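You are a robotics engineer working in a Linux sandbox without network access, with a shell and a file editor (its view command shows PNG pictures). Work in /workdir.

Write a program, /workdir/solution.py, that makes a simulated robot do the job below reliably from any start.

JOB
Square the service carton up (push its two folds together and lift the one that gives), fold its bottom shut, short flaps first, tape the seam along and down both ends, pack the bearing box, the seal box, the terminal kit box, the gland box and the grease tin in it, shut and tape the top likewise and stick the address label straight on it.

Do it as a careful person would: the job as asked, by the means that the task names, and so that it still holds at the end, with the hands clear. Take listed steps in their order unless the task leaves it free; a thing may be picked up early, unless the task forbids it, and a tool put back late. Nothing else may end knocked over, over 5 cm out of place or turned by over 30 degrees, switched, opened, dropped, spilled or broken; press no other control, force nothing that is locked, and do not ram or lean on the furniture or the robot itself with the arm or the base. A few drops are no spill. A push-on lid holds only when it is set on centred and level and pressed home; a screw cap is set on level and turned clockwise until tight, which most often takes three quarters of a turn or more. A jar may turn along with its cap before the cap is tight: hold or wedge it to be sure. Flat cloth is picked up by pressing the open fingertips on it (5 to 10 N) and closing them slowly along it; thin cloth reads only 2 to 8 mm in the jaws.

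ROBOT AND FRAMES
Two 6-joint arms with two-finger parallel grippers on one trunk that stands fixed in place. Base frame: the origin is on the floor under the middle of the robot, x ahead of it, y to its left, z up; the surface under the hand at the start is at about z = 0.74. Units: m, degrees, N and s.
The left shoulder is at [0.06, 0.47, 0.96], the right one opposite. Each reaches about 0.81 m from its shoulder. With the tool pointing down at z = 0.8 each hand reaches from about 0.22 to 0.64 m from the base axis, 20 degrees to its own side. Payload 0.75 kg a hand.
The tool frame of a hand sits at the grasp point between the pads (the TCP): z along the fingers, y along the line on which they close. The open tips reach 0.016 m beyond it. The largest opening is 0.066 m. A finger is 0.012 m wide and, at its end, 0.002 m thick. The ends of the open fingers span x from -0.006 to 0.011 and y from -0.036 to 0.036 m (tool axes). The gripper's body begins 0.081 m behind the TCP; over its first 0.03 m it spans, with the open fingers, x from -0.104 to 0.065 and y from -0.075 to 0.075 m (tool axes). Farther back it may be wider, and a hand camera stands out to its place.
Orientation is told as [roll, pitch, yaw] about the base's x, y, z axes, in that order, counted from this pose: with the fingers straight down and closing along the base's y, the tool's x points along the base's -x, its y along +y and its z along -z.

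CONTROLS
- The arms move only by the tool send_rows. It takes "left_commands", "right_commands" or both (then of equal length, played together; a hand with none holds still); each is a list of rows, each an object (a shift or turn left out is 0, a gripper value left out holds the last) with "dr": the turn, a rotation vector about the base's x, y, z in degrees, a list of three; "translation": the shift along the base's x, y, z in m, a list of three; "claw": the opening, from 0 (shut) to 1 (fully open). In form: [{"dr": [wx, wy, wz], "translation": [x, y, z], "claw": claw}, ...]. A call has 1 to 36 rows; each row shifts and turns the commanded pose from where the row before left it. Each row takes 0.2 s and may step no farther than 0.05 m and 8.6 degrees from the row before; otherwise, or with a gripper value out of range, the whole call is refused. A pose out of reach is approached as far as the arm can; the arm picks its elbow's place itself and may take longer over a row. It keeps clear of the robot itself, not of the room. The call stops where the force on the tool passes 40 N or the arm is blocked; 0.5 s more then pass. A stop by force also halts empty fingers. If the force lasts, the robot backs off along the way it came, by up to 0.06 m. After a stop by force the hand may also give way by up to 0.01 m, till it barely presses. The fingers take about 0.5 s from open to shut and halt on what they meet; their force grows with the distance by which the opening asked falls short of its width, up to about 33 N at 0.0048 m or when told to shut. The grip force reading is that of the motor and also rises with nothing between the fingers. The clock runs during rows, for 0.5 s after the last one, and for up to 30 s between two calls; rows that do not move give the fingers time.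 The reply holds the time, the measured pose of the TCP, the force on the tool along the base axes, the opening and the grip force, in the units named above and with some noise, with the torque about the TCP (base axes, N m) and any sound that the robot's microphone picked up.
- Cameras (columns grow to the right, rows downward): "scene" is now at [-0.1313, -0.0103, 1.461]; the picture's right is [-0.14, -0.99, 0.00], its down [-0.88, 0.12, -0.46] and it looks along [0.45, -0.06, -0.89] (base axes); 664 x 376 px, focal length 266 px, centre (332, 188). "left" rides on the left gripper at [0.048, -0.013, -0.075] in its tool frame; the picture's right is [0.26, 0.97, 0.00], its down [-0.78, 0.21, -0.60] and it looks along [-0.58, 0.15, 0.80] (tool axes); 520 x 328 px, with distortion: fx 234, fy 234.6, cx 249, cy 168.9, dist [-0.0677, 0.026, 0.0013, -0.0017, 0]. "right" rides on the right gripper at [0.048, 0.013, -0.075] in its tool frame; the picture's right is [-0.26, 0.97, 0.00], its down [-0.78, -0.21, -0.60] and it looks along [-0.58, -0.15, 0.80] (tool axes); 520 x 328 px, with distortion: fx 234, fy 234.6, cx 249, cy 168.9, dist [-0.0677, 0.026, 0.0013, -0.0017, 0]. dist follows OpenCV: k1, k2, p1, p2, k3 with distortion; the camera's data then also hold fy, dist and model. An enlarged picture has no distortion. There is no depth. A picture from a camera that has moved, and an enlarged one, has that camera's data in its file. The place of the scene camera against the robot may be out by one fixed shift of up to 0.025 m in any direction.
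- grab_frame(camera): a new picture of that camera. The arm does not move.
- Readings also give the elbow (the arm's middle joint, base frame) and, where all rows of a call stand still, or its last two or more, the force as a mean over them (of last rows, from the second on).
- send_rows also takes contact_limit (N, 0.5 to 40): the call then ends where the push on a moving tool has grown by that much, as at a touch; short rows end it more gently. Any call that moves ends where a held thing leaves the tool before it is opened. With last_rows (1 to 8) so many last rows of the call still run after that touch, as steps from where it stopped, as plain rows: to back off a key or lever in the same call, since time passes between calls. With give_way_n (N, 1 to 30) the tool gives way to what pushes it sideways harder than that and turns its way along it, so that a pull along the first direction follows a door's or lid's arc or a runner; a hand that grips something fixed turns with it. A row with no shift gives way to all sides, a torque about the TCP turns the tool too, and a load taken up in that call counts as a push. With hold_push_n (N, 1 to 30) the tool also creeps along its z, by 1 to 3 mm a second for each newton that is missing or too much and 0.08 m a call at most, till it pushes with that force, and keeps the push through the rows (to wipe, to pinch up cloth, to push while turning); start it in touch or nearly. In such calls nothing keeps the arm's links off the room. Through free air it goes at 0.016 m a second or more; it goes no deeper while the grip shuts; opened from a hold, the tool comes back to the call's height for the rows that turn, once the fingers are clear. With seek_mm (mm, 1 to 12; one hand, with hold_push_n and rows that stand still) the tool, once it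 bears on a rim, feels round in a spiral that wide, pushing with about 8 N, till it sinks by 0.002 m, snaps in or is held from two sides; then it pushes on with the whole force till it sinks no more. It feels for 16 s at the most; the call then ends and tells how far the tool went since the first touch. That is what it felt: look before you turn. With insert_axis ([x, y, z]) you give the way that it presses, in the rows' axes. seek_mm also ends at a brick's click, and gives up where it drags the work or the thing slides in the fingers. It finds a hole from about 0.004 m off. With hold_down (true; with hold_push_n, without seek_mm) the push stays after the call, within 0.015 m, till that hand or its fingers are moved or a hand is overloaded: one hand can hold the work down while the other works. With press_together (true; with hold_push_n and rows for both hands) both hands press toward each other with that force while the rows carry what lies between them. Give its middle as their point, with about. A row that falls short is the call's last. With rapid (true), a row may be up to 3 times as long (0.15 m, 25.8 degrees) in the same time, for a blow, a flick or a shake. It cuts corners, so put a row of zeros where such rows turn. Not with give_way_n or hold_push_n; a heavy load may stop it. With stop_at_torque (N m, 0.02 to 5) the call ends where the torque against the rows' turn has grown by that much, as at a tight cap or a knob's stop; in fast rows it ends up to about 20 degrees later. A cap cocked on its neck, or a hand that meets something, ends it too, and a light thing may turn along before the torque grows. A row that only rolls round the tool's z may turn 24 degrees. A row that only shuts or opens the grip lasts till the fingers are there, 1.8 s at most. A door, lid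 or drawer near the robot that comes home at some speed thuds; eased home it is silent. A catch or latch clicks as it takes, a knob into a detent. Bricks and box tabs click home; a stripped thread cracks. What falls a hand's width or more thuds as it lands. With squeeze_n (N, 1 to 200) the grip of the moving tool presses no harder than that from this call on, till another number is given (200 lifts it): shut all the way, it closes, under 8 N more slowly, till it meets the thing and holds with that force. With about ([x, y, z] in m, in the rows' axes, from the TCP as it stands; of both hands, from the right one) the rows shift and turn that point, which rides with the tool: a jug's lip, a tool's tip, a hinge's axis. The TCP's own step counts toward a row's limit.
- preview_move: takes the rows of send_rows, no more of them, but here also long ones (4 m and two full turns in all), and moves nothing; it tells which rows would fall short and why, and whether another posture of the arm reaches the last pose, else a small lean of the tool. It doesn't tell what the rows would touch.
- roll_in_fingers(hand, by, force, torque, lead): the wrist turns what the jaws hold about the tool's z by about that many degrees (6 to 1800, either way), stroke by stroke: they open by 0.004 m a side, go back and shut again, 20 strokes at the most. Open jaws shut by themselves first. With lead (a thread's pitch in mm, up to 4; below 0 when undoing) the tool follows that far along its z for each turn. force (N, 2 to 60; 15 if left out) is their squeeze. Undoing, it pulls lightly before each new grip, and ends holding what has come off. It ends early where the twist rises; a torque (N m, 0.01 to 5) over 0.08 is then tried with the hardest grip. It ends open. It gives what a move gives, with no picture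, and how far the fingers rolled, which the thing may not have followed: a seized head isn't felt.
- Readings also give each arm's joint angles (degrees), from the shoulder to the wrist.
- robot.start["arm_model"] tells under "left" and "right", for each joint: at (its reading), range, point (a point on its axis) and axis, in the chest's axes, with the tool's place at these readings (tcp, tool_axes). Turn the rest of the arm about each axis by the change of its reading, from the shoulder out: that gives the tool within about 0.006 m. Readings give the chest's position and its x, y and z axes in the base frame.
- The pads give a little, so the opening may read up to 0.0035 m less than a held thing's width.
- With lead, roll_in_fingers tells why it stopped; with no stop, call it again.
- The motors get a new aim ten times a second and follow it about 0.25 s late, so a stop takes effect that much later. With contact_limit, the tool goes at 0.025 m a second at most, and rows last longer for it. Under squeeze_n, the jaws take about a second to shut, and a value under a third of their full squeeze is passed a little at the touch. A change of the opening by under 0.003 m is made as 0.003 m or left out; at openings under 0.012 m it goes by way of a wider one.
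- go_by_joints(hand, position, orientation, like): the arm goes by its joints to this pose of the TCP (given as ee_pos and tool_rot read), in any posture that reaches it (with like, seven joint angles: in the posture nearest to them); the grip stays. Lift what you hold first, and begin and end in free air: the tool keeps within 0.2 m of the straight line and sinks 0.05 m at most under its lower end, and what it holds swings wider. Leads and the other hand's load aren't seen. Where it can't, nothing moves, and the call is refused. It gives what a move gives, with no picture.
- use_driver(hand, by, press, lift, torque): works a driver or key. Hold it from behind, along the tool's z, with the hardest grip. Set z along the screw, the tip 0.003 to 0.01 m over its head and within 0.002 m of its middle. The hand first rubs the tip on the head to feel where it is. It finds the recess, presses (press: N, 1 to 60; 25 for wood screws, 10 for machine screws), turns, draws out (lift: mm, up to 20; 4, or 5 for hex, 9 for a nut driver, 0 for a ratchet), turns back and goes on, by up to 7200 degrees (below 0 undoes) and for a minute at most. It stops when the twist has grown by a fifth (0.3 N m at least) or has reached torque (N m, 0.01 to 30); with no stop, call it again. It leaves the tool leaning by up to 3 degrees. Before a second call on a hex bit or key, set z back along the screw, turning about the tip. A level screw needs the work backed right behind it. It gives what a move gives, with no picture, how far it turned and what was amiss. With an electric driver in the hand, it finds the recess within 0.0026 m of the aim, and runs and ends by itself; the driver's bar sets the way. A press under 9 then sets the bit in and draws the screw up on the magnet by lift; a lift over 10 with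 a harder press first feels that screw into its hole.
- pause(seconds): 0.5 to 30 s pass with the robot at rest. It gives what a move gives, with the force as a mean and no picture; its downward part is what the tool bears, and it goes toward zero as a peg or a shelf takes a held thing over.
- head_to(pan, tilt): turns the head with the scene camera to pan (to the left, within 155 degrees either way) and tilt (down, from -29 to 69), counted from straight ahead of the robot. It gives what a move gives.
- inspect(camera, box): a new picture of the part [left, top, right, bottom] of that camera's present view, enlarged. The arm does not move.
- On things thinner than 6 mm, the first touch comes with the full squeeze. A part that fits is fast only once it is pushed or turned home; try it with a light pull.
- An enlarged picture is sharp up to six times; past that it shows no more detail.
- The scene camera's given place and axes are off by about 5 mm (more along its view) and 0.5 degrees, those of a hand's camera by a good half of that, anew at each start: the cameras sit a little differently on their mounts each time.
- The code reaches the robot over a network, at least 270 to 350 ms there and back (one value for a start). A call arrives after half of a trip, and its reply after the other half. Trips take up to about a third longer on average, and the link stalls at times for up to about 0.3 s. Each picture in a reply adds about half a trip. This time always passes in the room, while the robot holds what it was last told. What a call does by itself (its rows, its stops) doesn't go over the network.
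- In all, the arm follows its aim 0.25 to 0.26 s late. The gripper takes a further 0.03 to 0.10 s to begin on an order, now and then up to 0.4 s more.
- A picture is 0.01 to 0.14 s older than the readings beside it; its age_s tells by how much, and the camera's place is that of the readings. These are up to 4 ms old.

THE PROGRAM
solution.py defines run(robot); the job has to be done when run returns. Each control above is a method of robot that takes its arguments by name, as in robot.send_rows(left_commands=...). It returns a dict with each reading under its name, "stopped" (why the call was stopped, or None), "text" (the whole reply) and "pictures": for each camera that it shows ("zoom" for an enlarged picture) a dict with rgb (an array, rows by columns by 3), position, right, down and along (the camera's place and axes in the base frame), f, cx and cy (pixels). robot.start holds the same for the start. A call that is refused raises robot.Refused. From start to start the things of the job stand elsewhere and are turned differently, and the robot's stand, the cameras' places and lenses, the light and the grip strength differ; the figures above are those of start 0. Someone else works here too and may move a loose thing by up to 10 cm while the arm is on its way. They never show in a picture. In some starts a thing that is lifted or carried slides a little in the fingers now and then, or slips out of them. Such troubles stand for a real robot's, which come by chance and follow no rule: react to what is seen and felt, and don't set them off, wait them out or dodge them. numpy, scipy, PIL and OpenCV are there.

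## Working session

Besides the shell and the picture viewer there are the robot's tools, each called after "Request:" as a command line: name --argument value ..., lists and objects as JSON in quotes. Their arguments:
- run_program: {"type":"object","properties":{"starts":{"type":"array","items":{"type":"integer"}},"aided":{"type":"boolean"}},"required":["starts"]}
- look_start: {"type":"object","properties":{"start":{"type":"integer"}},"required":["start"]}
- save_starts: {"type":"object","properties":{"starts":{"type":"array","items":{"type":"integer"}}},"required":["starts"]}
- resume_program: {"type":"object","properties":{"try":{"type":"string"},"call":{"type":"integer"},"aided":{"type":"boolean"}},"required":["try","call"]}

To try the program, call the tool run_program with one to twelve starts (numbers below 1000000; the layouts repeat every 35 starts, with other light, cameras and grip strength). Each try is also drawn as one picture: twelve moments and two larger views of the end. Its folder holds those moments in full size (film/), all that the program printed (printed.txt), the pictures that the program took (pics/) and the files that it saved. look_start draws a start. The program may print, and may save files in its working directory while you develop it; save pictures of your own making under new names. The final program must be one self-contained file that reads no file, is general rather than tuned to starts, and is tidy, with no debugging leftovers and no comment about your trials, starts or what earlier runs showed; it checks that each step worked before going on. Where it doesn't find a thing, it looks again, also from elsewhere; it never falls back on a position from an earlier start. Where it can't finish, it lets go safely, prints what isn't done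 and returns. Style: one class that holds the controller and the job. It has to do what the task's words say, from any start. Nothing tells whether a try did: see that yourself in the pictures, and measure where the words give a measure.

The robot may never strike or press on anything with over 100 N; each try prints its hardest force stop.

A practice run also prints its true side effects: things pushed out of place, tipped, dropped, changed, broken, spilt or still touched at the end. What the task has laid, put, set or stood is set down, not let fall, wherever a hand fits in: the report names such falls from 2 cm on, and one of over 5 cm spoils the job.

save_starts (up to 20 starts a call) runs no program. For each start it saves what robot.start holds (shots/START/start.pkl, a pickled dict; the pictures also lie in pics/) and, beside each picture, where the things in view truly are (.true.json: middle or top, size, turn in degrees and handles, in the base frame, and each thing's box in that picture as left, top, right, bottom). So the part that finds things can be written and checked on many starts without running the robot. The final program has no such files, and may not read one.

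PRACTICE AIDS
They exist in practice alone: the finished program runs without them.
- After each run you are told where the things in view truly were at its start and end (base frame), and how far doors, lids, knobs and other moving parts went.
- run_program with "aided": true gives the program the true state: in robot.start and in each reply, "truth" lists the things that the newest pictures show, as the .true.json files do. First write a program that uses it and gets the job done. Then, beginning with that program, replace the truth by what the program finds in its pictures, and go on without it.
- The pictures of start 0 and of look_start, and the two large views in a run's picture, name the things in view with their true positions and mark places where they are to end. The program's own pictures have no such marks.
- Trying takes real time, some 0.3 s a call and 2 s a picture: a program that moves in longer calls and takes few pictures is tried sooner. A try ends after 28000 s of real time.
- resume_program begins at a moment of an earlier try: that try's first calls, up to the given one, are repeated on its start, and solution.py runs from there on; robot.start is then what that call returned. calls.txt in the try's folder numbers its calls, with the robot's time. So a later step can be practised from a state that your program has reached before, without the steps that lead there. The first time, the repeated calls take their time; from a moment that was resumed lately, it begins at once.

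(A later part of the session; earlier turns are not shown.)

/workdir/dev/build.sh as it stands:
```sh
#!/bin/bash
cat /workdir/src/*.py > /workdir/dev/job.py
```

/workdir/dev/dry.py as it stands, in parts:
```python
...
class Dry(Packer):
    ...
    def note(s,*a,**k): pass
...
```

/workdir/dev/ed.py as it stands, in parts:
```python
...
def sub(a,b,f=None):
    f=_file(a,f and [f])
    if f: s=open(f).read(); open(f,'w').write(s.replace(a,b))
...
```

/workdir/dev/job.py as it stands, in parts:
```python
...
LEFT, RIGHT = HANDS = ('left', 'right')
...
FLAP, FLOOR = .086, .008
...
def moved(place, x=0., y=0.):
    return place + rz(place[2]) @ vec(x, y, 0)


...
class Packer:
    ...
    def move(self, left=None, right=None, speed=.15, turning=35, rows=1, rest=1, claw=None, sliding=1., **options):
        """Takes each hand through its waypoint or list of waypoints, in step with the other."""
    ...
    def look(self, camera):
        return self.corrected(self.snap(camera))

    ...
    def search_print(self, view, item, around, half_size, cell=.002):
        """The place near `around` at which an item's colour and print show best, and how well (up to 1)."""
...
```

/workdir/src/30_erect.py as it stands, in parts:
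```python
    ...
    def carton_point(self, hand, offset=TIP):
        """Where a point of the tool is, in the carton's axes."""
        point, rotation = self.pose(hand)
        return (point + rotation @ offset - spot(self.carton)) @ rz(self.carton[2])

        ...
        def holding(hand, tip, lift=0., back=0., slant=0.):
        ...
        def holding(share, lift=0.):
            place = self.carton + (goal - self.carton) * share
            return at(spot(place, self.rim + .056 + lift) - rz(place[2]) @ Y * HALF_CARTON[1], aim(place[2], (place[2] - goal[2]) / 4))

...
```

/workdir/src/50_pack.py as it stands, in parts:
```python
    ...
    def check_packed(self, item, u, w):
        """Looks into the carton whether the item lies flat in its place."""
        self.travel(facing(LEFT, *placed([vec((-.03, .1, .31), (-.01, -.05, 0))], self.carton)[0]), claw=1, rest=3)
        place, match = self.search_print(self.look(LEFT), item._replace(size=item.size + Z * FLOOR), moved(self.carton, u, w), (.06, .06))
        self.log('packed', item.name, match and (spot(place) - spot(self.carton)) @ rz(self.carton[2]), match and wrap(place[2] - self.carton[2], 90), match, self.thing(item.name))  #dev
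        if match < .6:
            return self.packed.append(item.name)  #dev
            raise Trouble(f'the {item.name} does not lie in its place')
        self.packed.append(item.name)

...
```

```bash
cd /workdir && cat src/30_erect.py
```

```text
    # ---- The carton ----

    def on_carton(self, point, rotation, force=ZERO, offset=TIP):
        """A waypoint given in the carton's axes."""
        turn = rz(self.carton[2])
        return at(spot(self.carton) + turn @ point, turn @ rotation, turn @ force, offset)

    def on_flap(self, wall, angle, rotation, radius=.06, gap=.005, push=0., aside=ZERO, offset=TIP):
        """A waypoint off the outer face of an upper flap that is folded in by `angle`."""
        c, s = cos_sin(angle)
        normal = wall * c + Z * s
        point = crease(wall, self.rim) + (Z * c - wall * s) * radius + normal * gap + aside
        return self.on_carton(point, rotation, -normal * push, offset)

    def carton_point(self, hand, offset=TIP):
        """Where a point of the tool is, in the carton's axes."""
        point, rotation = self.pose(hand)
        return (point + rotation @ offset - spot(self.carton)) @ rz(self.carton[2])

    def stretched(self, hand):
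        return shifted(self.true_pose(hand, vec(0, -27, 140, 0, 12 * self.bend[hand], 0)))

    def lookout(self, hand):
        if self.bend[hand] < 0:
            return self.stretched(hand)
        return facing(hand, vec(.27, .33 * SIDE[hand], 1.17), spot(self.site, .08))

    def park(self, *hands):
        self.travel(**{hand: self.lookout(hand) for hand in hands or HANDS}, claw=1)

    def flip_wrist(self, hand):
        self.travel(**{hand: self.stretched(hand)})
        self.bend[hand] *= -1
        self.restart_arm(hand, self.stretched(hand))

    def find_carton(self, shape, guess, doubt, hands=HANDS):
        """Updates the carton's place from the lookouts, and gives the values that set its shape.

        The hands' cameras are the surer ones, so the scene camera's error is tuned along with it.
        """
        def model(values):
            self.error['scene'] = values[-6:].reshape(2, 3)
            return placed(shape(values[3:-6]), values), [self.corrected(view) for view in views]

        self.park(*hands)
        scene_error = self.error['scene']
        for reach in (20, 35):
            views = [self.snap('scene', self.zoom_box(spot(self.carton, .1), .22)), *map(self.snap, hands)]
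            values = fit_outline(model, np.r_[self.carton, guess, scene_error.ravel()],
                                 np.r_[.02, .02, 6, doubt, SCENE_DOUBT.ravel() * .4], WARM, reach)
            outline, views = model(values)
            shares = sorted(confirmed(view, outline, WARM) for view in views)
            self.drawn('carton', views, outline, values[:-6], shares)  #dev
            if shares[1] > .35:
                self.carton, self.shape = values[:3], shape(values[3:-6])
                return values[3:-6]
            self.error['scene'] = scene_error
            self.carton = self.search(self.look('scene'), shape(guess), tan, self.carton, (.2, .2),
                                      self.carton[2] + np.arange(-40, 41, 4))[0]
        raise Trouble('the carton is not seen as it should be')

    def find_again(self):
        self.find_carton(lambda _: self.shape, [], [])

    def find_standing(self, short, long, doubt=12, hands=HANDS):
        self.flaps = self.find_carton(lambda flaps: standing_carton(self.rim, flaps),
                                      np.r_[short, short, np.broadcast_to(long, 2)], [doubt] * 4, hands)

    def bulk(self):
        """The carton as an obstacle."""
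        corners = np.concatenate(self.shape)
        return moved(self.carton, *(corners.min(0) + corners.max(0))[:2] / 2), np.r_[np.ptp(corners, axis=0)[:2], corners[:, 2].max()]

    def lies_flat(self):
        return self.bulk()[1][2] < .02

    def find_flat(self):
        self.overview = self.snap('scene')
        place, match = self.search(self.corrected(self.overview), flat_carton(), tan, vec(.45, 0), (.35, .6),
                                   range(-135, -44, 3), .004)
        self.log('flat', place, match)  #dev
        if match < .4:
            raise Trouble('the flat carton is not in sight')
        return place

    def find_edge(self):
        """The bench's front edge, where its light top ends."""
        view, xs = self.corrected(self.overview), np.arange(.37, .19, -.004)
        rows = sample(view['rgb'], project(view, block(xs, np.arange(-.55, .55, .01), [BENCH]).reshape(len(xs), -1, 3)))
        light = np.nanpercentile(rows.mean(2), 60, axis=1)
        return next((x for x, here in zip(xs, light) if here < .85 * light[0]), xs[-1])

    def calibrate(self):
        """Learns the arms' and the cameras' errors from pictures of the flat carton."""
        for hand in HANDS:
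            self.restart_arm(hand, at(vec(.25, .45 * SIDE[hand], 1.08), aim(-30 * SIDE[hand], 15)))
        self.call('head_to', pan=0, tilt=55)
        place = self.find_flat()
        middle = placed([vec([[.085, 0, .01]])], place)[0][0]
        views = [self.snap('scene', self.zoom_box(middle, .2))]
        for hand in HANDS:
            for pose in self.calibration_poses(hand, middle):
                self.travel(**{hand: pose}, claw=1, rest=3)
                views.append(self.snap(hand))
            self.park(hand)
        self.carton, shares = self.fit_errors(place, views)
        self.edge = self.find_edge()
        self.log('calibrated', self.carton, self.edge, np.round(shares, 2), self.error)  #dev
        if shares[0] < .4 or np.median(shares) < .5:
            raise Trouble('the pictures of the flat carton do not agree')

    def backing(self, point, lean=8, force=ZERO):
        """The left hand's waypoint that has its shut fingers behind the left fold."""
        skew = (-86 - self.carton[2]) * (lean - 8) / 44
        return self.on_carton(point, spin(X * max(0, 16 - lean / 2)) @ aim(skew, lean), force)

    def squaring(self, stop, fold, angle, force, slid=0., lean=8, height=0., press=0., gap=0.):
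        """Both hands' waypoints when the carton has opened by `angle`, from where they met its two folds."""
        push, up_wall = -unit(X * .41 + swing(angle)) * force, vec(1 / np.tan(np.radians(angle)), 0, 1) * height
        return (self.backing(stop + X * (slid - gap) + up_wall, lean, -push * X * (gap == 0) - Z * 8 * (height == 0)),
                self.on_carton(fold + X * slid + swing(angle), aim(180, 20, 90), push - Z * press, PUSHING_PAD))

    def squaring_stages(self, slide):
        """On the way the carton is slid to the right, so that the left hand can lean away from the rising wall."""
        room = max(slide, .11)
        return [(42, 5), (48, 4, .01, 10, .004), (54, 4, .04, 18, .006), (64, 3, .08, 31, .009), (77, 3, .11, 44, .011),
                (86, 3, room, 52, .012), (88, 2.5, room, 52, .012, 12), (88, 2.5, room, 52, .016, 12, .012),
                (88, 2.5, room, 38, .07, 12, .012), (88, 2.5, room, 38, .07, 12), (88, 2.5, room, 38, .07),
                (88, 2.5, slide, 38, .07), (102, 2.5, slide, 38, .07), (102, 1, slide, 38, .07, 7)]

    def plan_squaring(self):
        """The best line to push the folds along and the way to slide the carton, with their cost and the space they take."""
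        plans, least = [], np.clip(self.carton[1] + .045, .02, .17)
        for line, slide in product((0, -.018, .018, -.036, .036), (least, min(least + .035, .17))):
            ways = list(zip(*(self.squaring(vec(-.13, line, 0), vec(.3, line, 0), *stage)
                              for stage in [(2, 0), *self.squaring_stages(slide)[1::2]])))
            wall = block([slide - .124], np.arange(-.136, .137, .017), np.arange(0, .125, .015))
            wall[:, 0] -= wall[:, 2] * 1.07
            space = np.r_[swept(ways[0], 0), swept(ways[1], .04), placed([wall], self.carton)[0]]
            strain = sum(max(self.strain(hand, pose) for pose in way) for hand, way in zip(HANDS, ways))
            strain += max(0, self.carton[2] + 82) / 100 + max(0, slide - self.carton[1] - .11)      # in standing it up
            cost = self.crowding(space, .012) + strain + (abs(line) + slide - least) / 10
            plans.append(Plan(cost, line, slide, space))
        return min(plans, key=lambda plan: plan.cost)

    def place_for_squaring(self):
        """Where the flat carton is best squared up: where it lies, unless that is cramped."""
        def cost(place):
            self.carton = place
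            rim = placed([block(np.linspace(-.122, .292, 20), np.linspace(-.137, .137, 14), [0])], place)[0]
            return self.plan_squaring().cost + self.crowding(rim, .008) + .02 + np.linalg.norm((place - start) * (1, 1, .002)) / 5

        start, best = self.carton, self.plan_squaring().cost
        places = block(np.maximum(start[0] - vec(0, .03, .06), self.edge + .11), start[1] + vec(-.03, 0, .025, .05), (start[2], -90))
        costs = [cost(place) for place in places] if best > .035 else [best]
        self.carton = start
        return places[np.argmin(costs)] if min(costs) < best else start

    def drag_flat(self, end):
        """Slides the flat carton under one fingertip of each hand."""
        def on_top(place, height=0.):
            turn = rz(place[2])
            return [at(spot(place, .009 + height) + turn @ vec(.06 - .14 * SIDE[hand], -.03, 0),
                       turn @ aim(90 - 90 * SIDE[hand], 20, -90 * SIDE[hand]), -Z * 6 * (height == 0)) for hand in HANDS]

        self.travel(*on_top(self.carton, .08), claw=0)
        self.move(*on_top(self.carton, .015), speed=.06)
        self.settle(*HANDS)
        self.move(*on_top(self.carton), rows=4)
        self.move(*on_top(end), speed=.02, turning=8)
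        self.settle(*HANDS, rounds=1, along=(X, Y))
        self.move(*on_top(end, .08), speed=.05)
        self.carton = end
        self.find_again()

    def make_room(self):
        """Chooses where the work is to be done, and moves aside the goods that lie in its way."""
        for _ in range(8):
            self.survey(LEFT, GOODS[LEFT] + [LABEL])
            self.survey(RIGHT, GOODS[RIGHT])
            self.site = min(block([max(self.edge + .075, SITE[0])], (-.05, -.04, -.03, -.02), SITE[2:]),
                            key=lambda site: self.crowding(spot(site)[None], SWEEP + .004) + abs(site[1] - SITE[1]))
            spaces = [(spot(self.site)[None], SWEEP), (placed([FOOTPRINT], self.taping_place())[0], .012)]
            if self.lies_flat():
                if (place := self.place_for_squaring()) is not self.carton:
                    self.log('drag', self.carton, place)  #dev
                    self.drag_flat(place)
                    continue
                _, self.push_line, self.slide, space = self.plan_squaring()
                self.log('plan', self.push_line, self.slide, {k: c for k, o in self.obstacles.items() if (c := clearance(space, [o])) < .02})  #dev
                spaces.append((space, .004))
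            goods = [(hand, item) for hand in HANDS for item in GOODS[hand]
                     if any(clearance(points, [self.obstacles[item.name]]) < margin for points, margin in spaces)]
            self.log('site', self.site, [item.name for _, item in goods])  #dev
            if not goods:
                return
            self.put_aside(*goods[0])
        raise Trouble('there is no room for the carton')

    def square_up(self):
        """Pushes the two folds together, lifts the right one and takes it well past square, as the card springs back."""
        def beside_folds(height):
            return [shifted(pose, Z * height)
                    for pose in self.squaring(vec(-.13, self.push_line, 0), vec(.3, self.push_line, 0), 2, 0)]

        def opened(*stage):
            return self.squaring(stop, fold, *stage)

        def corner(angle, force=0., press=0.):
            return self.on_carton(fold + swing(angle) + vec(self.slide + .004, 0, -.002), spin(X * 20) @ aim(180, 6, 90),
                                  -X * force - Z * press, vec(0, -OPENING / 2, .016))

        def span():
            return np.linalg.norm(self.carton_point(RIGHT, PUSHING_PAD) - self.carton_point(LEFT))

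        self.travel(*beside_folds(.09), claw={LEFT: 1, RIGHT: .6}, rest=3)
        views = [self.look(hand) for hand in HANDS]
        self.carton, share = self.locate(self.shape, self.carton, views, doubt=(.005, .005, 1))
        self.drawn('carton', views, placed(self.shape, self.carton), self.carton, share)  #dev
        if share < .4:
            raise Trouble('the flat carton has been moved')
        u = rz(self.carton[2]) @ X
        self.move(*beside_folds(.08), claw={LEFT: 0}, rest=3)
        self.settle(*HANDS)
        self.lower(*HANDS, by=.055)
        self.settle(*HANDS)
        self.lower(*HANDS, by=.015)
        self.feel(*HANDS)
        beside, stop = self.goal[RIGHT], self.carton_point(LEFT)
        self.log('bench', stop, self.carton_point(RIGHT, PUSHING_PAD))  #dev
        if max(stop[2], self.carton_point(RIGHT, PUSHING_PAD)[2]) > .006:
            raise Trouble('the fingers have not got down to the bench')
        for hover in (.009, .0105, .0075, .009, .012, .006):
            self.move(self.backing(stop, force=-Z * 5), shifted(beside, Z * hover))
            self.settle(RIGHT)
            for _ in range(14):
                self.shift(right=-u * .004, speed=.03)
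                self.settle(RIGHT, rounds=1, along=(Y, Z))
                if self.lag(RIGHT) @ u < -.006:
                    break
            stop, fold = self.carton_point(LEFT), self.carton_point(RIGHT, PUSHING_PAD)
            self.move(*opened(2, 16), rows=4, sliding=0)
            flat = span()
            self.note('pushed', stop, fold, flat, picture=False)  #dev
            for angle, force in ((6, 18), (13, 15), (20, 11), (30, 7)):
                self.move(*opened(angle, force), rows=4, speed=.05)
            self.note('angle', angle, span() - flat, self.carton_point(RIGHT, PUSHING_PAD) - fold - swing(angle))  #dev
            if -.017 < span() - flat < -.006:
                break
            self.move(*opened(2, 6), speed=.05)
            self.move(right=shifted(beside, Z * .03))
        else:
            raise Trouble('the carton does not open')
        for stage in self.squaring_stages(self.slide):
            self.move(*opened(*stage), rows=4, speed=.035, turning=20)
            if stage[0] in (64, 86, 102): self.note('open', stage[0])  #dev
        self.move(right=corner(103, 1, 8), claw=1, rows=3)
        self.shift(left=Z * .06 - u * .14)
        self.move(right=[corner(110, 1, 5), corner(120, 0, 4), corner(130, 0, 4), corner(137, 0, 5)], rows=3, speed=.05)
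        self.call('pause', seconds=5)
        self.note('over')  #dev
        self.move(right=[corner(angle) for angle in (127, 117, 107, 97)], speed=.06)
        self.shift(right=u * .02 + Z * .03)
        self.shift(right=u * .06 + Z * .05)
        self.carton = moved(self.carton, self.slide)
        self.slant, = self.find_carton(lambda slant: lying_carton(ON_ITS_SIDE, *slant), [8], [10])
        if abs(self.slant) > 30:
            raise Trouble('the carton has not stayed open')

    def tip_up(self, half, upright, lean, above, spread):
        """Takes the lying carton by the two upright flaps that point at the robot, and stands it on its far end.

        The hands lean by `lean` and grip `above` the middle. They spread the flaps on the way, to spare the wrists.
        """
        start = self.carton

        def holding(hand, tip, lift=0., back=0., slant=0.):
            c, s = cos_sin(tip)
            along, body = spin(Y * slant) @ Z, spin(-X * tip)
            flap, toward = (spin(along * SIDE[hand] * -np.interp(tip, (30, 80), (first, spread))) @ -Y
                            for first in (0, 7 * (hand == LEFT)))
            fingers = -toward * cos_sin(lean)[1] - along * cos_sin(lean)[0]
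            across = unit(np.cross(along, fingers))
            point = vec((.002 - half[0]) * SIDE[hand], .09 - half[1], 0) + flap * .059 + along * above - fingers * back
            middle = vec(np.radians(slant) * half[2], 0, half[2] * c + half[1] * s + lift)
            place = start + (upright - start) * (min(1, tip / 35), min(1, tip / 35), tip / 90)
            return at(spot(place) + rz(place[2]) @ (middle + body @ point),
                      rz(place[2]) @ body @ np.c_[np.cross(across, fingers), across, fingers])

        def both(*stages, **options):
            self.move(*([holding(hand, *stage) for stage in stages] for hand in HANDS), **options)

        self.travel(*(holding(hand, 0, .03, .07, self.slant) for hand in HANDS), claw=.8)
        both((0, 0, .06, self.slant))
        self.settle(*HANDS)
        both((0, 0, 0, self.slant), speed=.06)
        self.settle(*HANDS)
        self.grip(0, *HANDS)
        self.note('gripped', self.opening(LEFT), self.opening(RIGHT))  #dev
        self.load = dict.fromkeys(HANDS, (.6, ZERO))
        both((0, .04), speed=.08)
        both((15, .04), (30, .04), (45, .04), (60, .03), (75, .025), (90, .02), turning=30)
        self.load = dict.fromkeys(HANDS, (0, ZERO))
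        self.note('stood', self.opening(LEFT), self.opening(RIGHT))  #dev
        both((90, 0), speed=.04)
        self.feel(*HANDS, lag=.003)
        self.grip(.5, *HANDS)
        for out, up in ((spread / 1300, .035), (.05, .02)):
            self.shift(vec(0, out, up), vec(0, -out, up))
        self.carton, self.slant = upright, 0

    def stand_up(self):
        """Stands the open carton bottom up on its top flaps."""
        self.tip_up(ON_ITS_SIDE, vec(max(self.site[0] - .015, self.edge + .1), self.site[1] + .015, -90), 62, .04, 40)
        self.find_standing(-15, 0)

    def fold_short_flaps(self, deepest):
        """Folds both at once, and holds them far past square until their creases have set."""
        def flaps(angle, push=0.):
            lean = np.interp(angle, (0, 60, 90, 145), (8, 20, 28, 18))
            radius = np.interp(angle, (-45, -20, 0, 30, 60), (.095, .072, .06, .056, .054))     # keeps the carton down
            return [self.on_flap(-X * SIDE[hand], angle, aim(90 - 90 * SIDE[hand], lean), radius, push=push) for hand in HANDS]

        self.travel(*(shifted(waypoint, Z * .06) for waypoint in flaps(-45)), claw=1)
        self.move(*flaps(-45))
        self.settle(*HANDS)
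        for angle in (-30, -15, 0, 15, 30, 45, 60, 75, 90, 105, 120, (120 + deepest) / 2, deepest):
            self.move(*flaps(angle, np.interp(angle, (-30, 0, 90, 145), (0, 2.5, 3, 4.5))), speed=.05, rows=2)
            if angle in (90, 120): self.note('short', angle)  #dev
            if angle > 50:
                self.settle(*HANDS, along=[Y])      # the grippers only just pass between the long flaps
        self.call('pause', seconds=20)
        self.note('short')  #dev
        for angle in (120, 90, 70, 50):
            self.move(*flaps(angle, 2 * (angle > 90)), speed=.08)
        self.shift(vec(0, .04, .07), vec(0, -.04, .07))

    def fold_short_bottom_flaps(self):
        self.fold_short_flaps(146)
        self.find_standing(90, 0, 5)

    def taping_place(self):
        """Where the right arm has reach to spare at both ends of the seam."""
        return vec(self.site[0], max(self.site[1] - .025, -.06), SITE[2] + 80 * (SITE[0] - self.site[0]))

    def turn_lengthwise(self):
        """Takes the carton by its front flap and turns it till the seam points away from the robot."""
        def holding(share, lift=0.):
            place = self.carton + (goal - self.carton) * share
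            return at(spot(place, self.rim + .056 + lift) - rz(place[2]) @ Y * HALF_CARTON[1], aim(place[2], (place[2] - goal[2]) / 4))

        goal = self.taping_place()
        for _ in range(3):
            self.travel(right=holding(0, .05), claw=.7)
            self.settle(RIGHT)
            self.move(right=holding(0), speed=.06)
            self.grip(0, RIGHT)
            for share in np.linspace(0, 1, 7):
                self.move(right=holding(share, .005), speed=.05, turning=25, rest=0)
                self.note('turn', share, self.carton_point(RIGHT))  #dev
            self.move(right=holding(1))
            self.settle(RIGHT)
            self.grip(.6, RIGHT)
            self.move(right=holding(1, .06))
            self.carton = goal
            self.find_standing(90, 0, 5)
            if np.all(np.abs(self.carton - goal) < (.012, .015, 4)):
                return
        raise Trouble('the carton does not stay where it is put')

    def fold_long_flaps(self):
        """Folds one after the other, each while the other hand backs the carton up.

        A short flap that stands a little high jams one of them, until the other one has pressed it down.
        """
        rotations = {LEFT: aim(-90, 55), RIGHT: aim(90, 45)}

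        def flap(hand, angle, radius=.066, gap=.004, push=0.):
            return self.on_flap(Y * SIDE[hand], angle, rotations[hand], radius, gap, push)

        def fold(hand, other, height):
            self.move(**{hand: flap(hand, 0, gap=.02), other: flap(other, 0, height, .022)})
            self.settle(*HANDS)
            for angle, push in ((0, 0), (15, 6), (30, 6), (50, 5), (70, 4), (86, 4)):
                self.move(**{hand: flap(hand, angle, push=push), other: flap(other, 0, height, .003, push * cos_sin(angle)[0])},
                          speed=.04, rows=3)
                if angle in (30, 86): self.note('long', angle)  #dev
                if np.linalg.norm(self.lag(hand)) > .018:
                    break
            self.move(**{hand: [flap(hand, angle * share) for share in (.8, .45)] + [flap(hand, 0, gap=.02)],
                         other: flap(other, 0, height, .022)})
            return angle > 80

        self.travel(flap(LEFT, 0, .1, .06), flap(RIGHT, 0, .11, .06))
        folded = fold(LEFT, RIGHT, .025 if self.rim == RIM_ON_FLAPS else -.012)
        if not (fold(RIGHT, LEFT, -.012) and (folded or fold(LEFT, RIGHT, -.012))):
            raise Trouble('a long flap is jammed')
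        self.move(flap(LEFT, 0, .1, .04), flap(RIGHT, 0, .1, .04), speed=.1)
        self.find_standing(90, 48)

    def hold_flaps(self):
        """Brings both long flaps down and leaves the left hand's fingers on them, one on each."""
        def left(angle, gap=.008, push=0.):
            return self.on_flap(Y, angle, aim(0, 40), .06, gap, push, vec(-.03, -OPENING / 2, 0))

        def right(angle, radius=.06, gap=.008, push=0.):
            return self.on_flap(-Y, angle, aim(90, 45), radius, gap, push, X * .07)

        self.travel(shifted(left(45, .04), Z * .03), right(0, .1, .03), claw={LEFT: 1, RIGHT: .4})
        self.move(left(45, .04), right(45, gap=.02))
        self.settle(*HANDS)
        self.move(right=[right(angle, push=(angle - 30) / 10) for angle in (45, 60, 75, 90)], speed=.05)
        self.move([left(angle, push=(angle - 30) / 6) for angle in (45, 60, 75, 90)], speed=.05)
        self.move(right=[right(90, gap=.03), right(0, .1, .06)])
        self.settle(LEFT, along=[Y])
        self.note('held', self.carton_point(LEFT))  #dev
        shut, views = standing_carton(self.rim, [90] * 4), []
        for eye in placed([vec((.2, -.13, .13), (0, -.22, .2), (-.17, -.17, .17)) + Z * self.rim], self.carton)[0]:
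            self.travel(right=facing(RIGHT, eye, spot(self.carton, self.rim - .02)), claw=1, rest=3)
            views.append(self.look(RIGHT))
        self.carton, share = self.locate(shut, self.carton, views, doubt=(.008, .008, 2))
        self.drawn('carton', views, placed(shut, self.carton), self.carton, [share, share])  #dev
        if share < .25:
            raise Trouble('the carton has been pushed away')
```

```bash
cd /workdir && cat src/40_tape.py; cat dev/wrap.py; cat dev/go.py
```

```text
    # ---- The tape gun ----

    def with_gun(self, point, rotation, force=ZERO, part=ROLLER):
        """The right hand's waypoint that has a part of the gun at `point`."""
        origin, axes = self.gun_in_hand
        return at(point, rotation @ axes.T, force, origin + axes @ part)

    def over_gun(self, place, height=.07):
        """The hand's waypoint over the lying gun's handle, as little askew as its wrist allows."""
        def over(skew, roll, height):
            return at(placed([GUN_GRIP], place)[0] + Z * height * .6, gun_rotation(place[2] + skew, 0, roll) @ GUN_HOLD,
                      offset=Z * height / 2)

        ways = (0, 4), (0, 9), (3, 12), (7, 14), (11, 16), (15, 18), (20, 20)
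        return over(*next((way for way in ways if all(-164 < self.joints(RIGHT, over(*way, up))[5] < 0 for up in (0, .07))),
                          ways[-1]), height)

    def gun_raising(self, lift=0.):
        """The gun's way from lying to upright. Its heel stays on the bench at first, or it would droop in the fingers."""
        point, rotation, _ = self.over_gun(self.gun_place, 0)
        yaw, _, first = Rotation.from_matrix(rotation @ GUN_HOLD.T).as_euler('ZYX', degrees=True)
        heel = point + rz(yaw) @ (GUN_HEEL - GUN_GRIP)
        pull, turn = max(.03, heel[0] - .6), (yaw + 20) / 2
        return [self.with_gun(heel - X * pull * share + Z * lift * roll / 60, gun_rotation(yaw - turn * share, pitch, roll), part=GUN_HEEL)
                for share, pitch, roll in ((0, 0, first), (0, 6, first + 12), (.2, 11, 39), (.55, 15, 49), (1, 20, 60))
                ] + [self.with_gun(vec(.48, -.38, BENCH + .08), gun_rotation(-40, 75))]

    def take_gun(self):
        """The wrist has to be bent back for taking it and forward for taping, or a joint would meet its end."""
        self.flip_wrist(RIGHT)
        self.gun_place = self.reach_over(RIGHT, GUN, self.over_gun)
        self.move(right=self.over_gun(self.gun_place, .04), claw=.7)
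        self.settle(RIGHT)
        self.move(right=self.over_gun(self.gun_place, .001), speed=.05)
        self.settle(RIGHT)
        self.grip(0, RIGHT)
        self.note('gun gripped', self.opening(RIGHT), at=spot(self.gun_place))  #dev
        self.gun_in_hand = -GUN_HOLD.T @ GUN_GRIP, GUN_HOLD.T
        self.load[RIGHT] = 2, ZERO
        *on_bench, upright = self.gun_raising()
        self.move(right=on_bench, turning=25)
        self.load[RIGHT] = 3.9, (GUN_CENTRE - GUN_GRIP) @ GUN_HOLD
        self.move(right=upright, turning=25)
        self.flip_wrist(RIGHT)
        self.travel(right=self.with_gun(vec(.42, -.28, BENCH + .16), gun_rotation(self.carton[2], 90)), rest=3)
        self.measure_gun((.004, .001, .003, 2, 8, 2))

    def measure_gun(self, doubt=(.001, .0005, .001, .5, 3, 2)):
        """Sees how the gun sits in the fingers."""
        view, (point, rotation), (origin, axes) = self.look(RIGHT), self.pose(RIGHT), self.gun_in_hand

        def model(values):
            turned = axes @ spin(values[3:])
            self.gun_in_hand = origin + axes @ (GUN_GRIP + values[:3]) - turned @ GUN_GRIP, turned
            return [point + (self.gun_in_hand[0] + part @ turned.T) @ rotation.T for part in GUN.outline], [view]

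        values = fit_outline(model, np.zeros(6), vec(doubt), WARM, 45)
        shape, _ = model(values)
        self.working_point[RIGHT] = self.gun_in_hand[0] + self.gun_in_hand[1] @ ROLLER
        self.drawn('tape gun', [view], shape, values, confirmed(view, shape, WARM))  #dev

    def roller_push(self, way):
        """How hard the roller presses this way, from the torque on the wrist's last joint, which has little friction."""
        rotation, (weight, centre) = self.pose(RIGHT)[1], self.load[RIGHT]
        torque = self.reading['right_moment'] + np.cross(rotation @ centre, Z * weight)
        return torque @ rotation[:, 2] / (np.cross(way, rotation @ self.working_point[RIGHT]) @ rotation[:, 2])

    def put_gun_back(self):
        self.flip_wrist(RIGHT)
        upright, *on_bench = self.gun_raising(.012)[::-1]
        self.travel(right=upright)
        self.move(right=on_bench[0], turning=25)
        self.load[RIGHT] = 2, ZERO
        self.move(right=on_bench[1:], turning=25)
        self.load[RIGHT], self.working_point[RIGHT] = (0, ZERO), ZERO
        self.shift(right=-Z * .005, speed=.03)
        self.grip(.6, RIGHT)
        self.move(right=self.over_gun(self.gun_place))
        self.flip_wrist(RIGHT)

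    def tape_seam(self):
        """Rolls the tape up the far end, along the seam and down the near end, and cuts it there."""
        turn, end = rz(self.carton[2]), .124 + ROLLER_RADIUS

        def roller(u, height, pitch, force=ZERO, by=ZERO):
            point = spot(self.carton, self.rim + .002) + turn @ (vec(u, 0, height) + by)
            return self.with_gun(point, gun_rotation(self.carton[2], pitch), turn @ force)

        def roll(way, station, force, depth=0.):
            self.move(right=roller(*station, way * force, way * depth), speed=.03, turning=15, rows=3, rest=2)
            self.settle(RIGHT, rounds=1, along=(Y, Z) if way[0] else [Y])
            self.roller('roll', depth, self.roller_push(turn @ way))  #dev

        def along_wall(way, stations, droop):
            """The gun yields and droops in the fingers, so it is pushed on at each station until the tape is heard to run."""
            depth = .004
            for height, pitch in stations:
                self.heard = ''
                while True:
                    roll(way, (-way[0] * end, height + droop * depth, pitch), 4, depth)
                    if (push := self.roller_push(turn @ way)) < -2:
                        raise Trouble('the roller has not got onto the end of the carton')
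                    if 'rip' in self.heard or depth > .035 or push > 6.3:
                        break
                    depth += .004
            return depth

        def round_edge(*stations):
            self.trim[RIGHT] = np.zeros(6)
            self.move(right=[roller(*station) for station in stations], speed=.03, turning=15, rest=2)
            self.measure_gun()
            self.move(right=roller(*stations[-1]))
            self.settle(RIGHT)
            self.roller('edge')  #dev

        def beside_seam(height, press=0.):
            return self.on_carton(vec(0, .06, self.rim + .002 + height), aim(-90, 45), -Z * press)

        self.move(right=[roller(.16, -.01, 95, by=-Y * .16), roller(end + .02, -.04, 104), roller(end + .012, -.048, 108)])
        round_edge((end + .006, -.048, 108))
        along_wall(-X, ((-.047, 108), (-.028, 106), (-.01, 104)), .3)
        round_edge((end + .002, -.006, 99), (end + .002, .012, 97), (.126, .02, 97), (.11, .019, 97))
        for u in (.11, .087, .064, .04):
            roll(-Z, (u, ROLLER_RADIUS, 97), 6.5)
        self.shift(left=Z * .025)
        self.move([shifted(self.goal[LEFT], turn @ vec(-.04, .09, .03)), beside_seam(.04), beside_seam(.012)])
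        self.settle(LEFT)
        self.move(beside_seam(0, 12), rows=4)
        self.note('side')  #dev
        self.measure_gun()
        for u, pitch in ((.01, 86), (-.02, 70), (-.05, 55), (-.08, 42), (-.1, 34), (-.118, 28)):
            roll(-Z, (u, ROLLER_RADIUS, pitch), 6.5, np.interp(pitch, (28, 70), (.007, 0)))
        round_edge((.008 - end, .018, 27), (-.016 - end, .01, 25), (-.016 - end, -.004, 22))
        round_edge((-.008 - end, -.011, 20))
        depth = along_wall(X, ((-.01, 20), (-.027, 22), (-.044, 26)), .4)
        for pitch in (34, 44, 52, 58, 64):
            if 'snap' not in self.heard:
                roll(X, (-end, -.042, pitch), 4, depth / 2)
        self.move(right=roller(-end - .02, -.03, 52), speed=.03)
        self.roller('away')  #dev
        self.move(right=[roller(-end - .025, .04, 55), roller(-end, .04, 65, by=-Y * .16)])
        self.measure_gun()
        self.shift(left=Z * .05)
        self.park(LEFT)

    def check_tape(self):
        """Looks for the tape's deeper colour all along the seam, and down both ends."""
        def blueness(view, path, ws):
            colours = sample(view['rgb'], project(view, vec([placed([path + Y * w], self.carton)[0] for w in ws])))
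            return np.nanmedian(colours[..., 2] / (colours[..., 0] + 1), 0)

        self.find_standing(90, 90, 3)
        top = block(np.arange(-.11, .111, .02), [0], [self.rim + .002])
        near, far = (block([u], [0], self.rim - vec(.01, .028, .047)) for u in (-.124, .124))
        front = self.zoom(spot(self.carton, self.rim), .16)
        eye, target = placed([vec([(.23, -.13, self.rim + .11), far[1]])], self.carton)[0]
        self.travel(right=facing(RIGHT, eye, target), rest=3)
        ratios = np.concatenate([blueness(view, path, np.linspace(-.012, .012, 7)) / blueness(view, path, (-.06, -.05, -.04, .04, .05, .06))
                                 for view, path in ((self.look(RIGHT), far), (front, top[::-1]), (front, near))])
        self.park(RIGHT)
        self.log('tape', ratios)  #dev
        if np.any(ratios > .85):
            raise Trouble('the tape has a gap')


import sys; sys.path.insert(0,'/workdir/dev')
import harness, pickle, os, time, traceback
np.set_printoptions(precision=3,suppress=True,linewidth=250)
def fmt(a):
    if isinstance(a,dict): return ' '.join(f'{k}:{fmt(v)}' for k,v in a.items())
    if isinstance(a,(np.ndarray,list,tuple)): return '['+' '.join(fmt(x) for x in np.ravel(a))+']'
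    if isinstance(a,(float,np.floating)): return f'{a*1e3:.0f}m' if 0<abs(a)<1.3 and a!=1 else f'{a:.1f}'.replace('.0','')
    return str(a)
class Dev(Packer):
    out=None; tries=2; truth={}; pictures=True; folder='.'
    def log(s,*a):
        if Dev.out and s.robot.n>=s.robot._quiet: print(f'[{s.robot.n}]',*map(fmt,a),file=Dev.out,flush=True)
    def call(s,control,**kw):
        r=Packer.call(s,control,**kw)
        for t in r.get('truth') or []: Dev.truth[t['name'].replace('service carton','c').strip()]=t
        if r.get('heard'): s.log('heard',r['heard'])
        if r['stopped'] or 'out of reach' in r['text']: s.log('STOP',r['stopped'],[l for l in r['text'].split('\n') if 'reach' in l or 'clear' in l][:2])
        return r
    def state(s):
        o=[]; T=Dev.truth
        if 'c' in T:
            c=T['c']; up=c['tilt']>45 and 'c inside' in T
            o.append(fmt(vec(*(T['c inside']['top'] if up else c['centre']),(T['c inside'] if up else c)['yaw'],c['tilt'])))
        return ' '.join(o+sorted(''.join(w[0] for w in n.split()[1:3])+f"={t['now']:.0f}" for n,t in T.items() if n.startswith('c ') and 'now' in t and n not in('c back wall','c left wall') and abs(t['now'])>1))
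    def note(s,*a,picture=True,at=None,radius=.22):
        if picture and Dev.pictures: s.zoom(spot(s.carton,.1) if at is None else at,radius)
        s.log(*a,'| lag',*[' '.join('%.0f'%x for x in s.lag(h)*1e3)+';' for h in HANDS],*(['|',s.state()] if picture else []))
    def seen(s,name,match,place):
        t=s.thing(name)
        if match and (match<.83 or t is None or np.linalg.norm(place[:2]-t[:2])>.008): s.log('  seen',name,match,place,t)
    def thing(s,name):
        t=Dev.truth.get(name) or Dev.truth.get('red '+name); return t and vec(*t['centre'],t['yaw'],t['tilt'])
    def drawn(s,name,views,shape,*a):
        s.log(name,*a,'|',s.state() if name=='carton' else s.thing(name))
        if not Dev.out or s.robot.n<s.robot._quiet: return
        ims=[]
        for v in views:
            im=np.nan_to_num(v['rgb'])[:,:,::-1].astype('u1').copy(); px=project(v,np.concatenate(shape))
            for rim in silhouette(px,shape,im.shape[:2])[1]: cv2.polylines(im,[(px[rim]*16).astype('i4')],True,(255,0,255),1,cv2.LINE_AA,4)
            ims.append(cv2.resize(im,(int(im.shape[1]*328/im.shape[0]),328)))
        cv2.imwrite(f"{Dev.folder}/fit_{s.robot.n:04d}_{name.split()[0]}.png",np.hstack(ims))
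def drive(robot,replay=None,first=0,upto=0,last=99,quiet=None):
    "first: step to begin with, from the checkpoint of the try 'replay'; calls up to 'upto' are replayed"
    R=harness.Rec(robot,replay,upto); R._quiet=upto if quiet is None else quiet; s=Dev(R)
    if replay:
        d=harness.rundir(replay); ck=pickle.load(open(d+'/check.pkl','rb')); n,state,Dev.truth=pickle.loads(ck[first]); s.__dict__.update(state); R.n=n
        ck={k:v for k,v in ck.items() if k<=first}
        for e in R._log[1:n+1]: R._w(e)
    else: ck={}
    drive.R=R; drive.s=s; acts=[(g,a) for g,(name,*actions) in enumerate(s.steps()) for a in actions]+[(99,None)]
    s.bend={h:int(s.bend[h]) for h in HANDS}; i=first; tries={}
    while True:
        g,act=acts[i]
        if i not in ck or i==first: ck[i]=pickle.dumps((R.n,{k:v for k,v in s.__dict__.items() if k!='robot'},Dev.truth))
        if robot: pickle.dump(ck,open('check.pkl','wb'))
        if i>last or not act: break
        s.log('STEP',i,act.__name__,'t',s.reading['t'])
        try:
            if tries.get(g) and acts[i-1][0]!=g: s.recover()
            act(); i+=1
        except Trouble as e:
            s.log('TROUBLE',e,[f.lineno for f in traceback.extract_tb(e.__traceback__)][1:5]); print('TROUBLE',i,act.__name__,e)
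            if robot: s.snap('scene')
            tries[g]=tries.get(g,0)+1; i=[a[0] for a in acts].index(g)
            if tries[g]>=Dev.tries: return
    s.log('END t',s.reading['t']); print('END',i)
def rollernote(s,*a,picture=True):
    "roller in carton axes: by the program, by the truth"
    turn=rz(s.carton[2]); p,R=s.pose(RIGHT); o,A=s.gun_in_hand; G=R@A; mine=(p+R@(o+A@ROLLER)-spot(s.carton,s.rim))@turn
    keep=s.reading['right_moment']
    if picture: s.zoom(p+R@(o+A@vec(-.08,.02,.029)),.14)
    s.reading['right_moment']=keep
    t=Dev.truth.get('red tape gun'); g=turn.T@G; out=['mine',mine,'p%.0f'%np.degrees(np.arctan2(-g[2,0],g[0,0]))]
    if picture and t:
        C=vec(t['centre']); d=vec(t['handles'][0])-C; c=Dev.truth.get('c inside') or {'top':s.carton,'yaw':s.carton[2]}; e=d@turn; pitch=np.degrees(np.arctan2(e[2],-e[0]))+10.3
        gy=np.cross(G[:,2],-unit(d)); gy=unit(gy*.984-unit(d)*.178); r=(C-1.51*d-.0767*gy-vec(*c['top'][:2],BENCH+s.rim))@rz(s.carton[2]+wrap(c['yaw']-s.carton[2],180))
        out+=['true',r,'p%.0f'%pitch,vec(*c['top'][:2],c['yaw'])]
    s.log(*a,*out,'lag',s.lag(RIGHT)@turn,'F%.0f'%np.linalg.norm(s.reading['right_ft_force']),'op%.1f'%(s.opening(RIGHT)*1e3))
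Dev.roller=rollernote
"""go.py [try first_step [max_call]] [-l last_step] [-x extra.py]: writes solution.py; with a try, finds the call to resume from."""
import sys,os,subprocess
sys.path.insert(0,'/workdir/dev'); import harness
a=sys.argv[1:]; opt=lambda k,d:(a.pop(a.index(k)+1),a.remove(k))[0] if k in a else d
last=int(opt('-l',99)); extra=opt('-x',None); show=opt('-s',None)
subprocess.run('/workdir/dev/build.sh'); src=open('/workdir/dev/job.py').read()+open('/workdir/dev/wrap.py').read()+(open(extra).read() if extra else '')
rep=None; first=upto=0
if a:
    rep=os.path.basename(harness.rundir(a[0])); first=int(a[1]); g={'__name__':'x'}; exec(compile(src,'solution','exec'),g)
    if show: g['Dev'].out=sys.stdout; g['Dev'].folder='/workdir/dev/fits'; os.makedirs('/workdir/dev/fits',exist_ok=True)
    try: g['drive'](None,rep,first,int(a[2]) if len(a)>2 else 10**9,last,quiet=int(show or 0)); upto=g['drive'].R.n
    except harness.Mismatch as m: upto=m.args[0]; print(m.args)
    except AttributeError as e:
        if 'NoneType' not in str(e): raise
        upto=int(a[2])
    print('resume',rep,upto)
else: compile(src,'solution','exec')
if not show: open('/workdir/solution.py','w').write(src+f"\n\ndef run(robot):\n    Dev.out=open('dbg.txt','w'); drive(robot,{rep!r},{first},{upto},{last})\n")
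```

```bash
cd /workdir && cat > /tmp/e.py <<'EOF'
from ed import *
sub('''        """Looks into the carton whether the item lies flat in its place."""
''','''        """Looks into the carton whether the item lies flat in its place. In there its print tells more than its colour."""
        inside = item._replace(size=item.size + Z * FLOOR, likeness=lambda colours: colours.any(-1))
''',f='src/50_pack.py')
sub("self.search_print(self.look(LEFT), item._replace(size=item.size + Z * FLOOR), moved(self.carton, u, w), (.06, .06))","self.search_print(self.look(LEFT), inside, moved(self.carton, u, w), (.065, .065))",f='src/50_pack.py')
sub("            return self.packed.append(item.name)  #dev\n","",f='src/50_pack.py')
sub('''            for share in np.linspace(0, 1, 7):
                self.move(right=holding(share, .005), speed=.05, turning=25, rest=0)
                self.note('turn', share, self.carton_point(RIGHT))  #dev
''','''            self.move(right=[holding(share, .004) for share in np.linspace(0, 1, 7)], speed=.05, turning=25)
''',f='src/30_erect.py')
EOF
cat dev/ed.py; PYTHONPATH=dev python3 /tmp/e.py; for s in 16 17 18 19 20; do python3 dev/go.py 105_start5 $s -l $s -s 1 2>&1 | grep -E "packed|Mismatch|resume|Error" | cut -c1-200; done; grep -n "turn\|STEP 6\|STEP 7" runs/105_start5/dbg.txt | head -24 | cut -c1-200
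```

```text
"sub(a,b): replaces a unique text in src/*.py; between(a,b,new): from a up to b. Failures are reported, the rest goes on."
import glob
def _file(a,files):
    hit=[f for f in files or sorted(glob.glob('/workdir/src/*.py')) if a in open(f).read()]
    if len(hit)!=1 or open(hit[0]).read().count(a)!=1: print('FAILED',len(hit),repr(a[:90])); return None
    return hit[0]
def sub(a,b,f=None):
    f=_file(a,f and [f])
    if f: s=open(f).read(); open(f,'w').write(s.replace(a,b))
def between(a,b,new,f=None):
    f=_file(a,f and [f])
    if f: s=open(f).read(); i=s.index(a); j=s.index(b,i) if b else len(s); open(f,'w').write(s[:i]+new+s[j:])
[558] packed bearing box [39m 36m 0] -921m 886m [393m 25m 765m 25 0]
resume 105_start5 558
[602] packed seal box [-90m -38m 0] 5.5 849m [304m -98m 760m -150 0]
resume 105_start5 602
[668] packed terminal kit box [-17m -36m 0] -307m 857m [369m -65m 765m -155 6]
resume 105_start5 668
[707] packed gland box [37m -39m 0] -2.5 853m [423m -44m 764m 25 8]
resume 105_start5 707
[753] packed grease tin [-17m 37m 0] 34.4 933m [336m -4m 765m 60 6]
resume 105_start5 753
1:[189] STEP 6 turn_lengthwise t 386.6
2:[196] turn 0 [1m -87m 248m] | lag 5 1 2; 0 1 0; | [398m -55m 923m -91 91] lb=92 rb=92 rw=88
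3:[198] turn 167m [16m -88m 249m] | lag 5 1 3; -1 0 -1; | [396m -58m 925m -82 90] lb=92 rb=92 rw=88
4:[200] turn 333m [32m -90m 250m] | lag 5 1 2; 0 -0 -2; | [393m -61m 928m -72 89] lb=92 rb=92 rw=88
5:[202] turn 500m [48m -89m 250m] | lag 5 1 2; 2 1 -2; | [388m -62m 930m -62 87] fb=2 lb=92 rb=92 rw=88
6:[204] turn 667m [60m -83m 251m] | lag 5 1 2; 1 -1 -3; | [385m -61m 931m -51 87] fb=2 ft=1 lb=92 rb=92 rw=88
7:[206] turn 833m [70m -77m 252m] | lag 5 1 2; 1 -2 -4; | [382m -59m 933m -41 87] fb=2 ft=2 lb=92 rb=92 rw=88
8:[208] turn 1 [78m -69m 252m] | lag 5 1 2; 2 -3 -4; | [378m -58m 933m -31 87] fb=2 ft=2 lb=92 rb=92 rw=88
10:[222] turn 0 [0m -88m 245m] | lag 5 0 1; 0 1 3; | [396m -64m 923m -32 91] lb=92 rb=92 rw=88
11:[224] turn 167m [-3m -87m 247m] | lag 5 0 1; -1 -1 1; | [393m -61m 923m -32 91] lb=92 rb=92 rw=88
12:[226] turn 333m [-5m -89m 247m] | lag 5 0 1; -2 -0 1; | [391m -62m 923m -32 91] lb=92 rb=92 rw=88
13:[228] turn 500m [-9m -90m 247m] | lag 5 0 1; -2 -1 1; | [386m -60m 923m -32 91] lb=92 rb=92 rw=88
14:[230] turn 667m [-13m -92m 246m] | lag 5 0 1; -2 -1 2; | [382m -60m 923m -31 91] lb=92 rb=92 rw=88
15:[232] turn 833m [-17m -94m 246m] | lag 6 0 1; -2 -1 2; | [377m -59m 923m -31 91] lb=92 rb=92 rw=88
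16:[234] turn 1 [-20m -96m 246m] | lag 6 0 1; -1 -0 2; | [373m -58m 923m -31 91] lb=92 rb=92 rw=88
18:[242] STEP 7 fold_long_flaps t 458.3
183:[819] STEP 23 turn_back t 1523.9
```

```bash
cd /workdir && python3 dev/go.py
```

```text
(no output)
```

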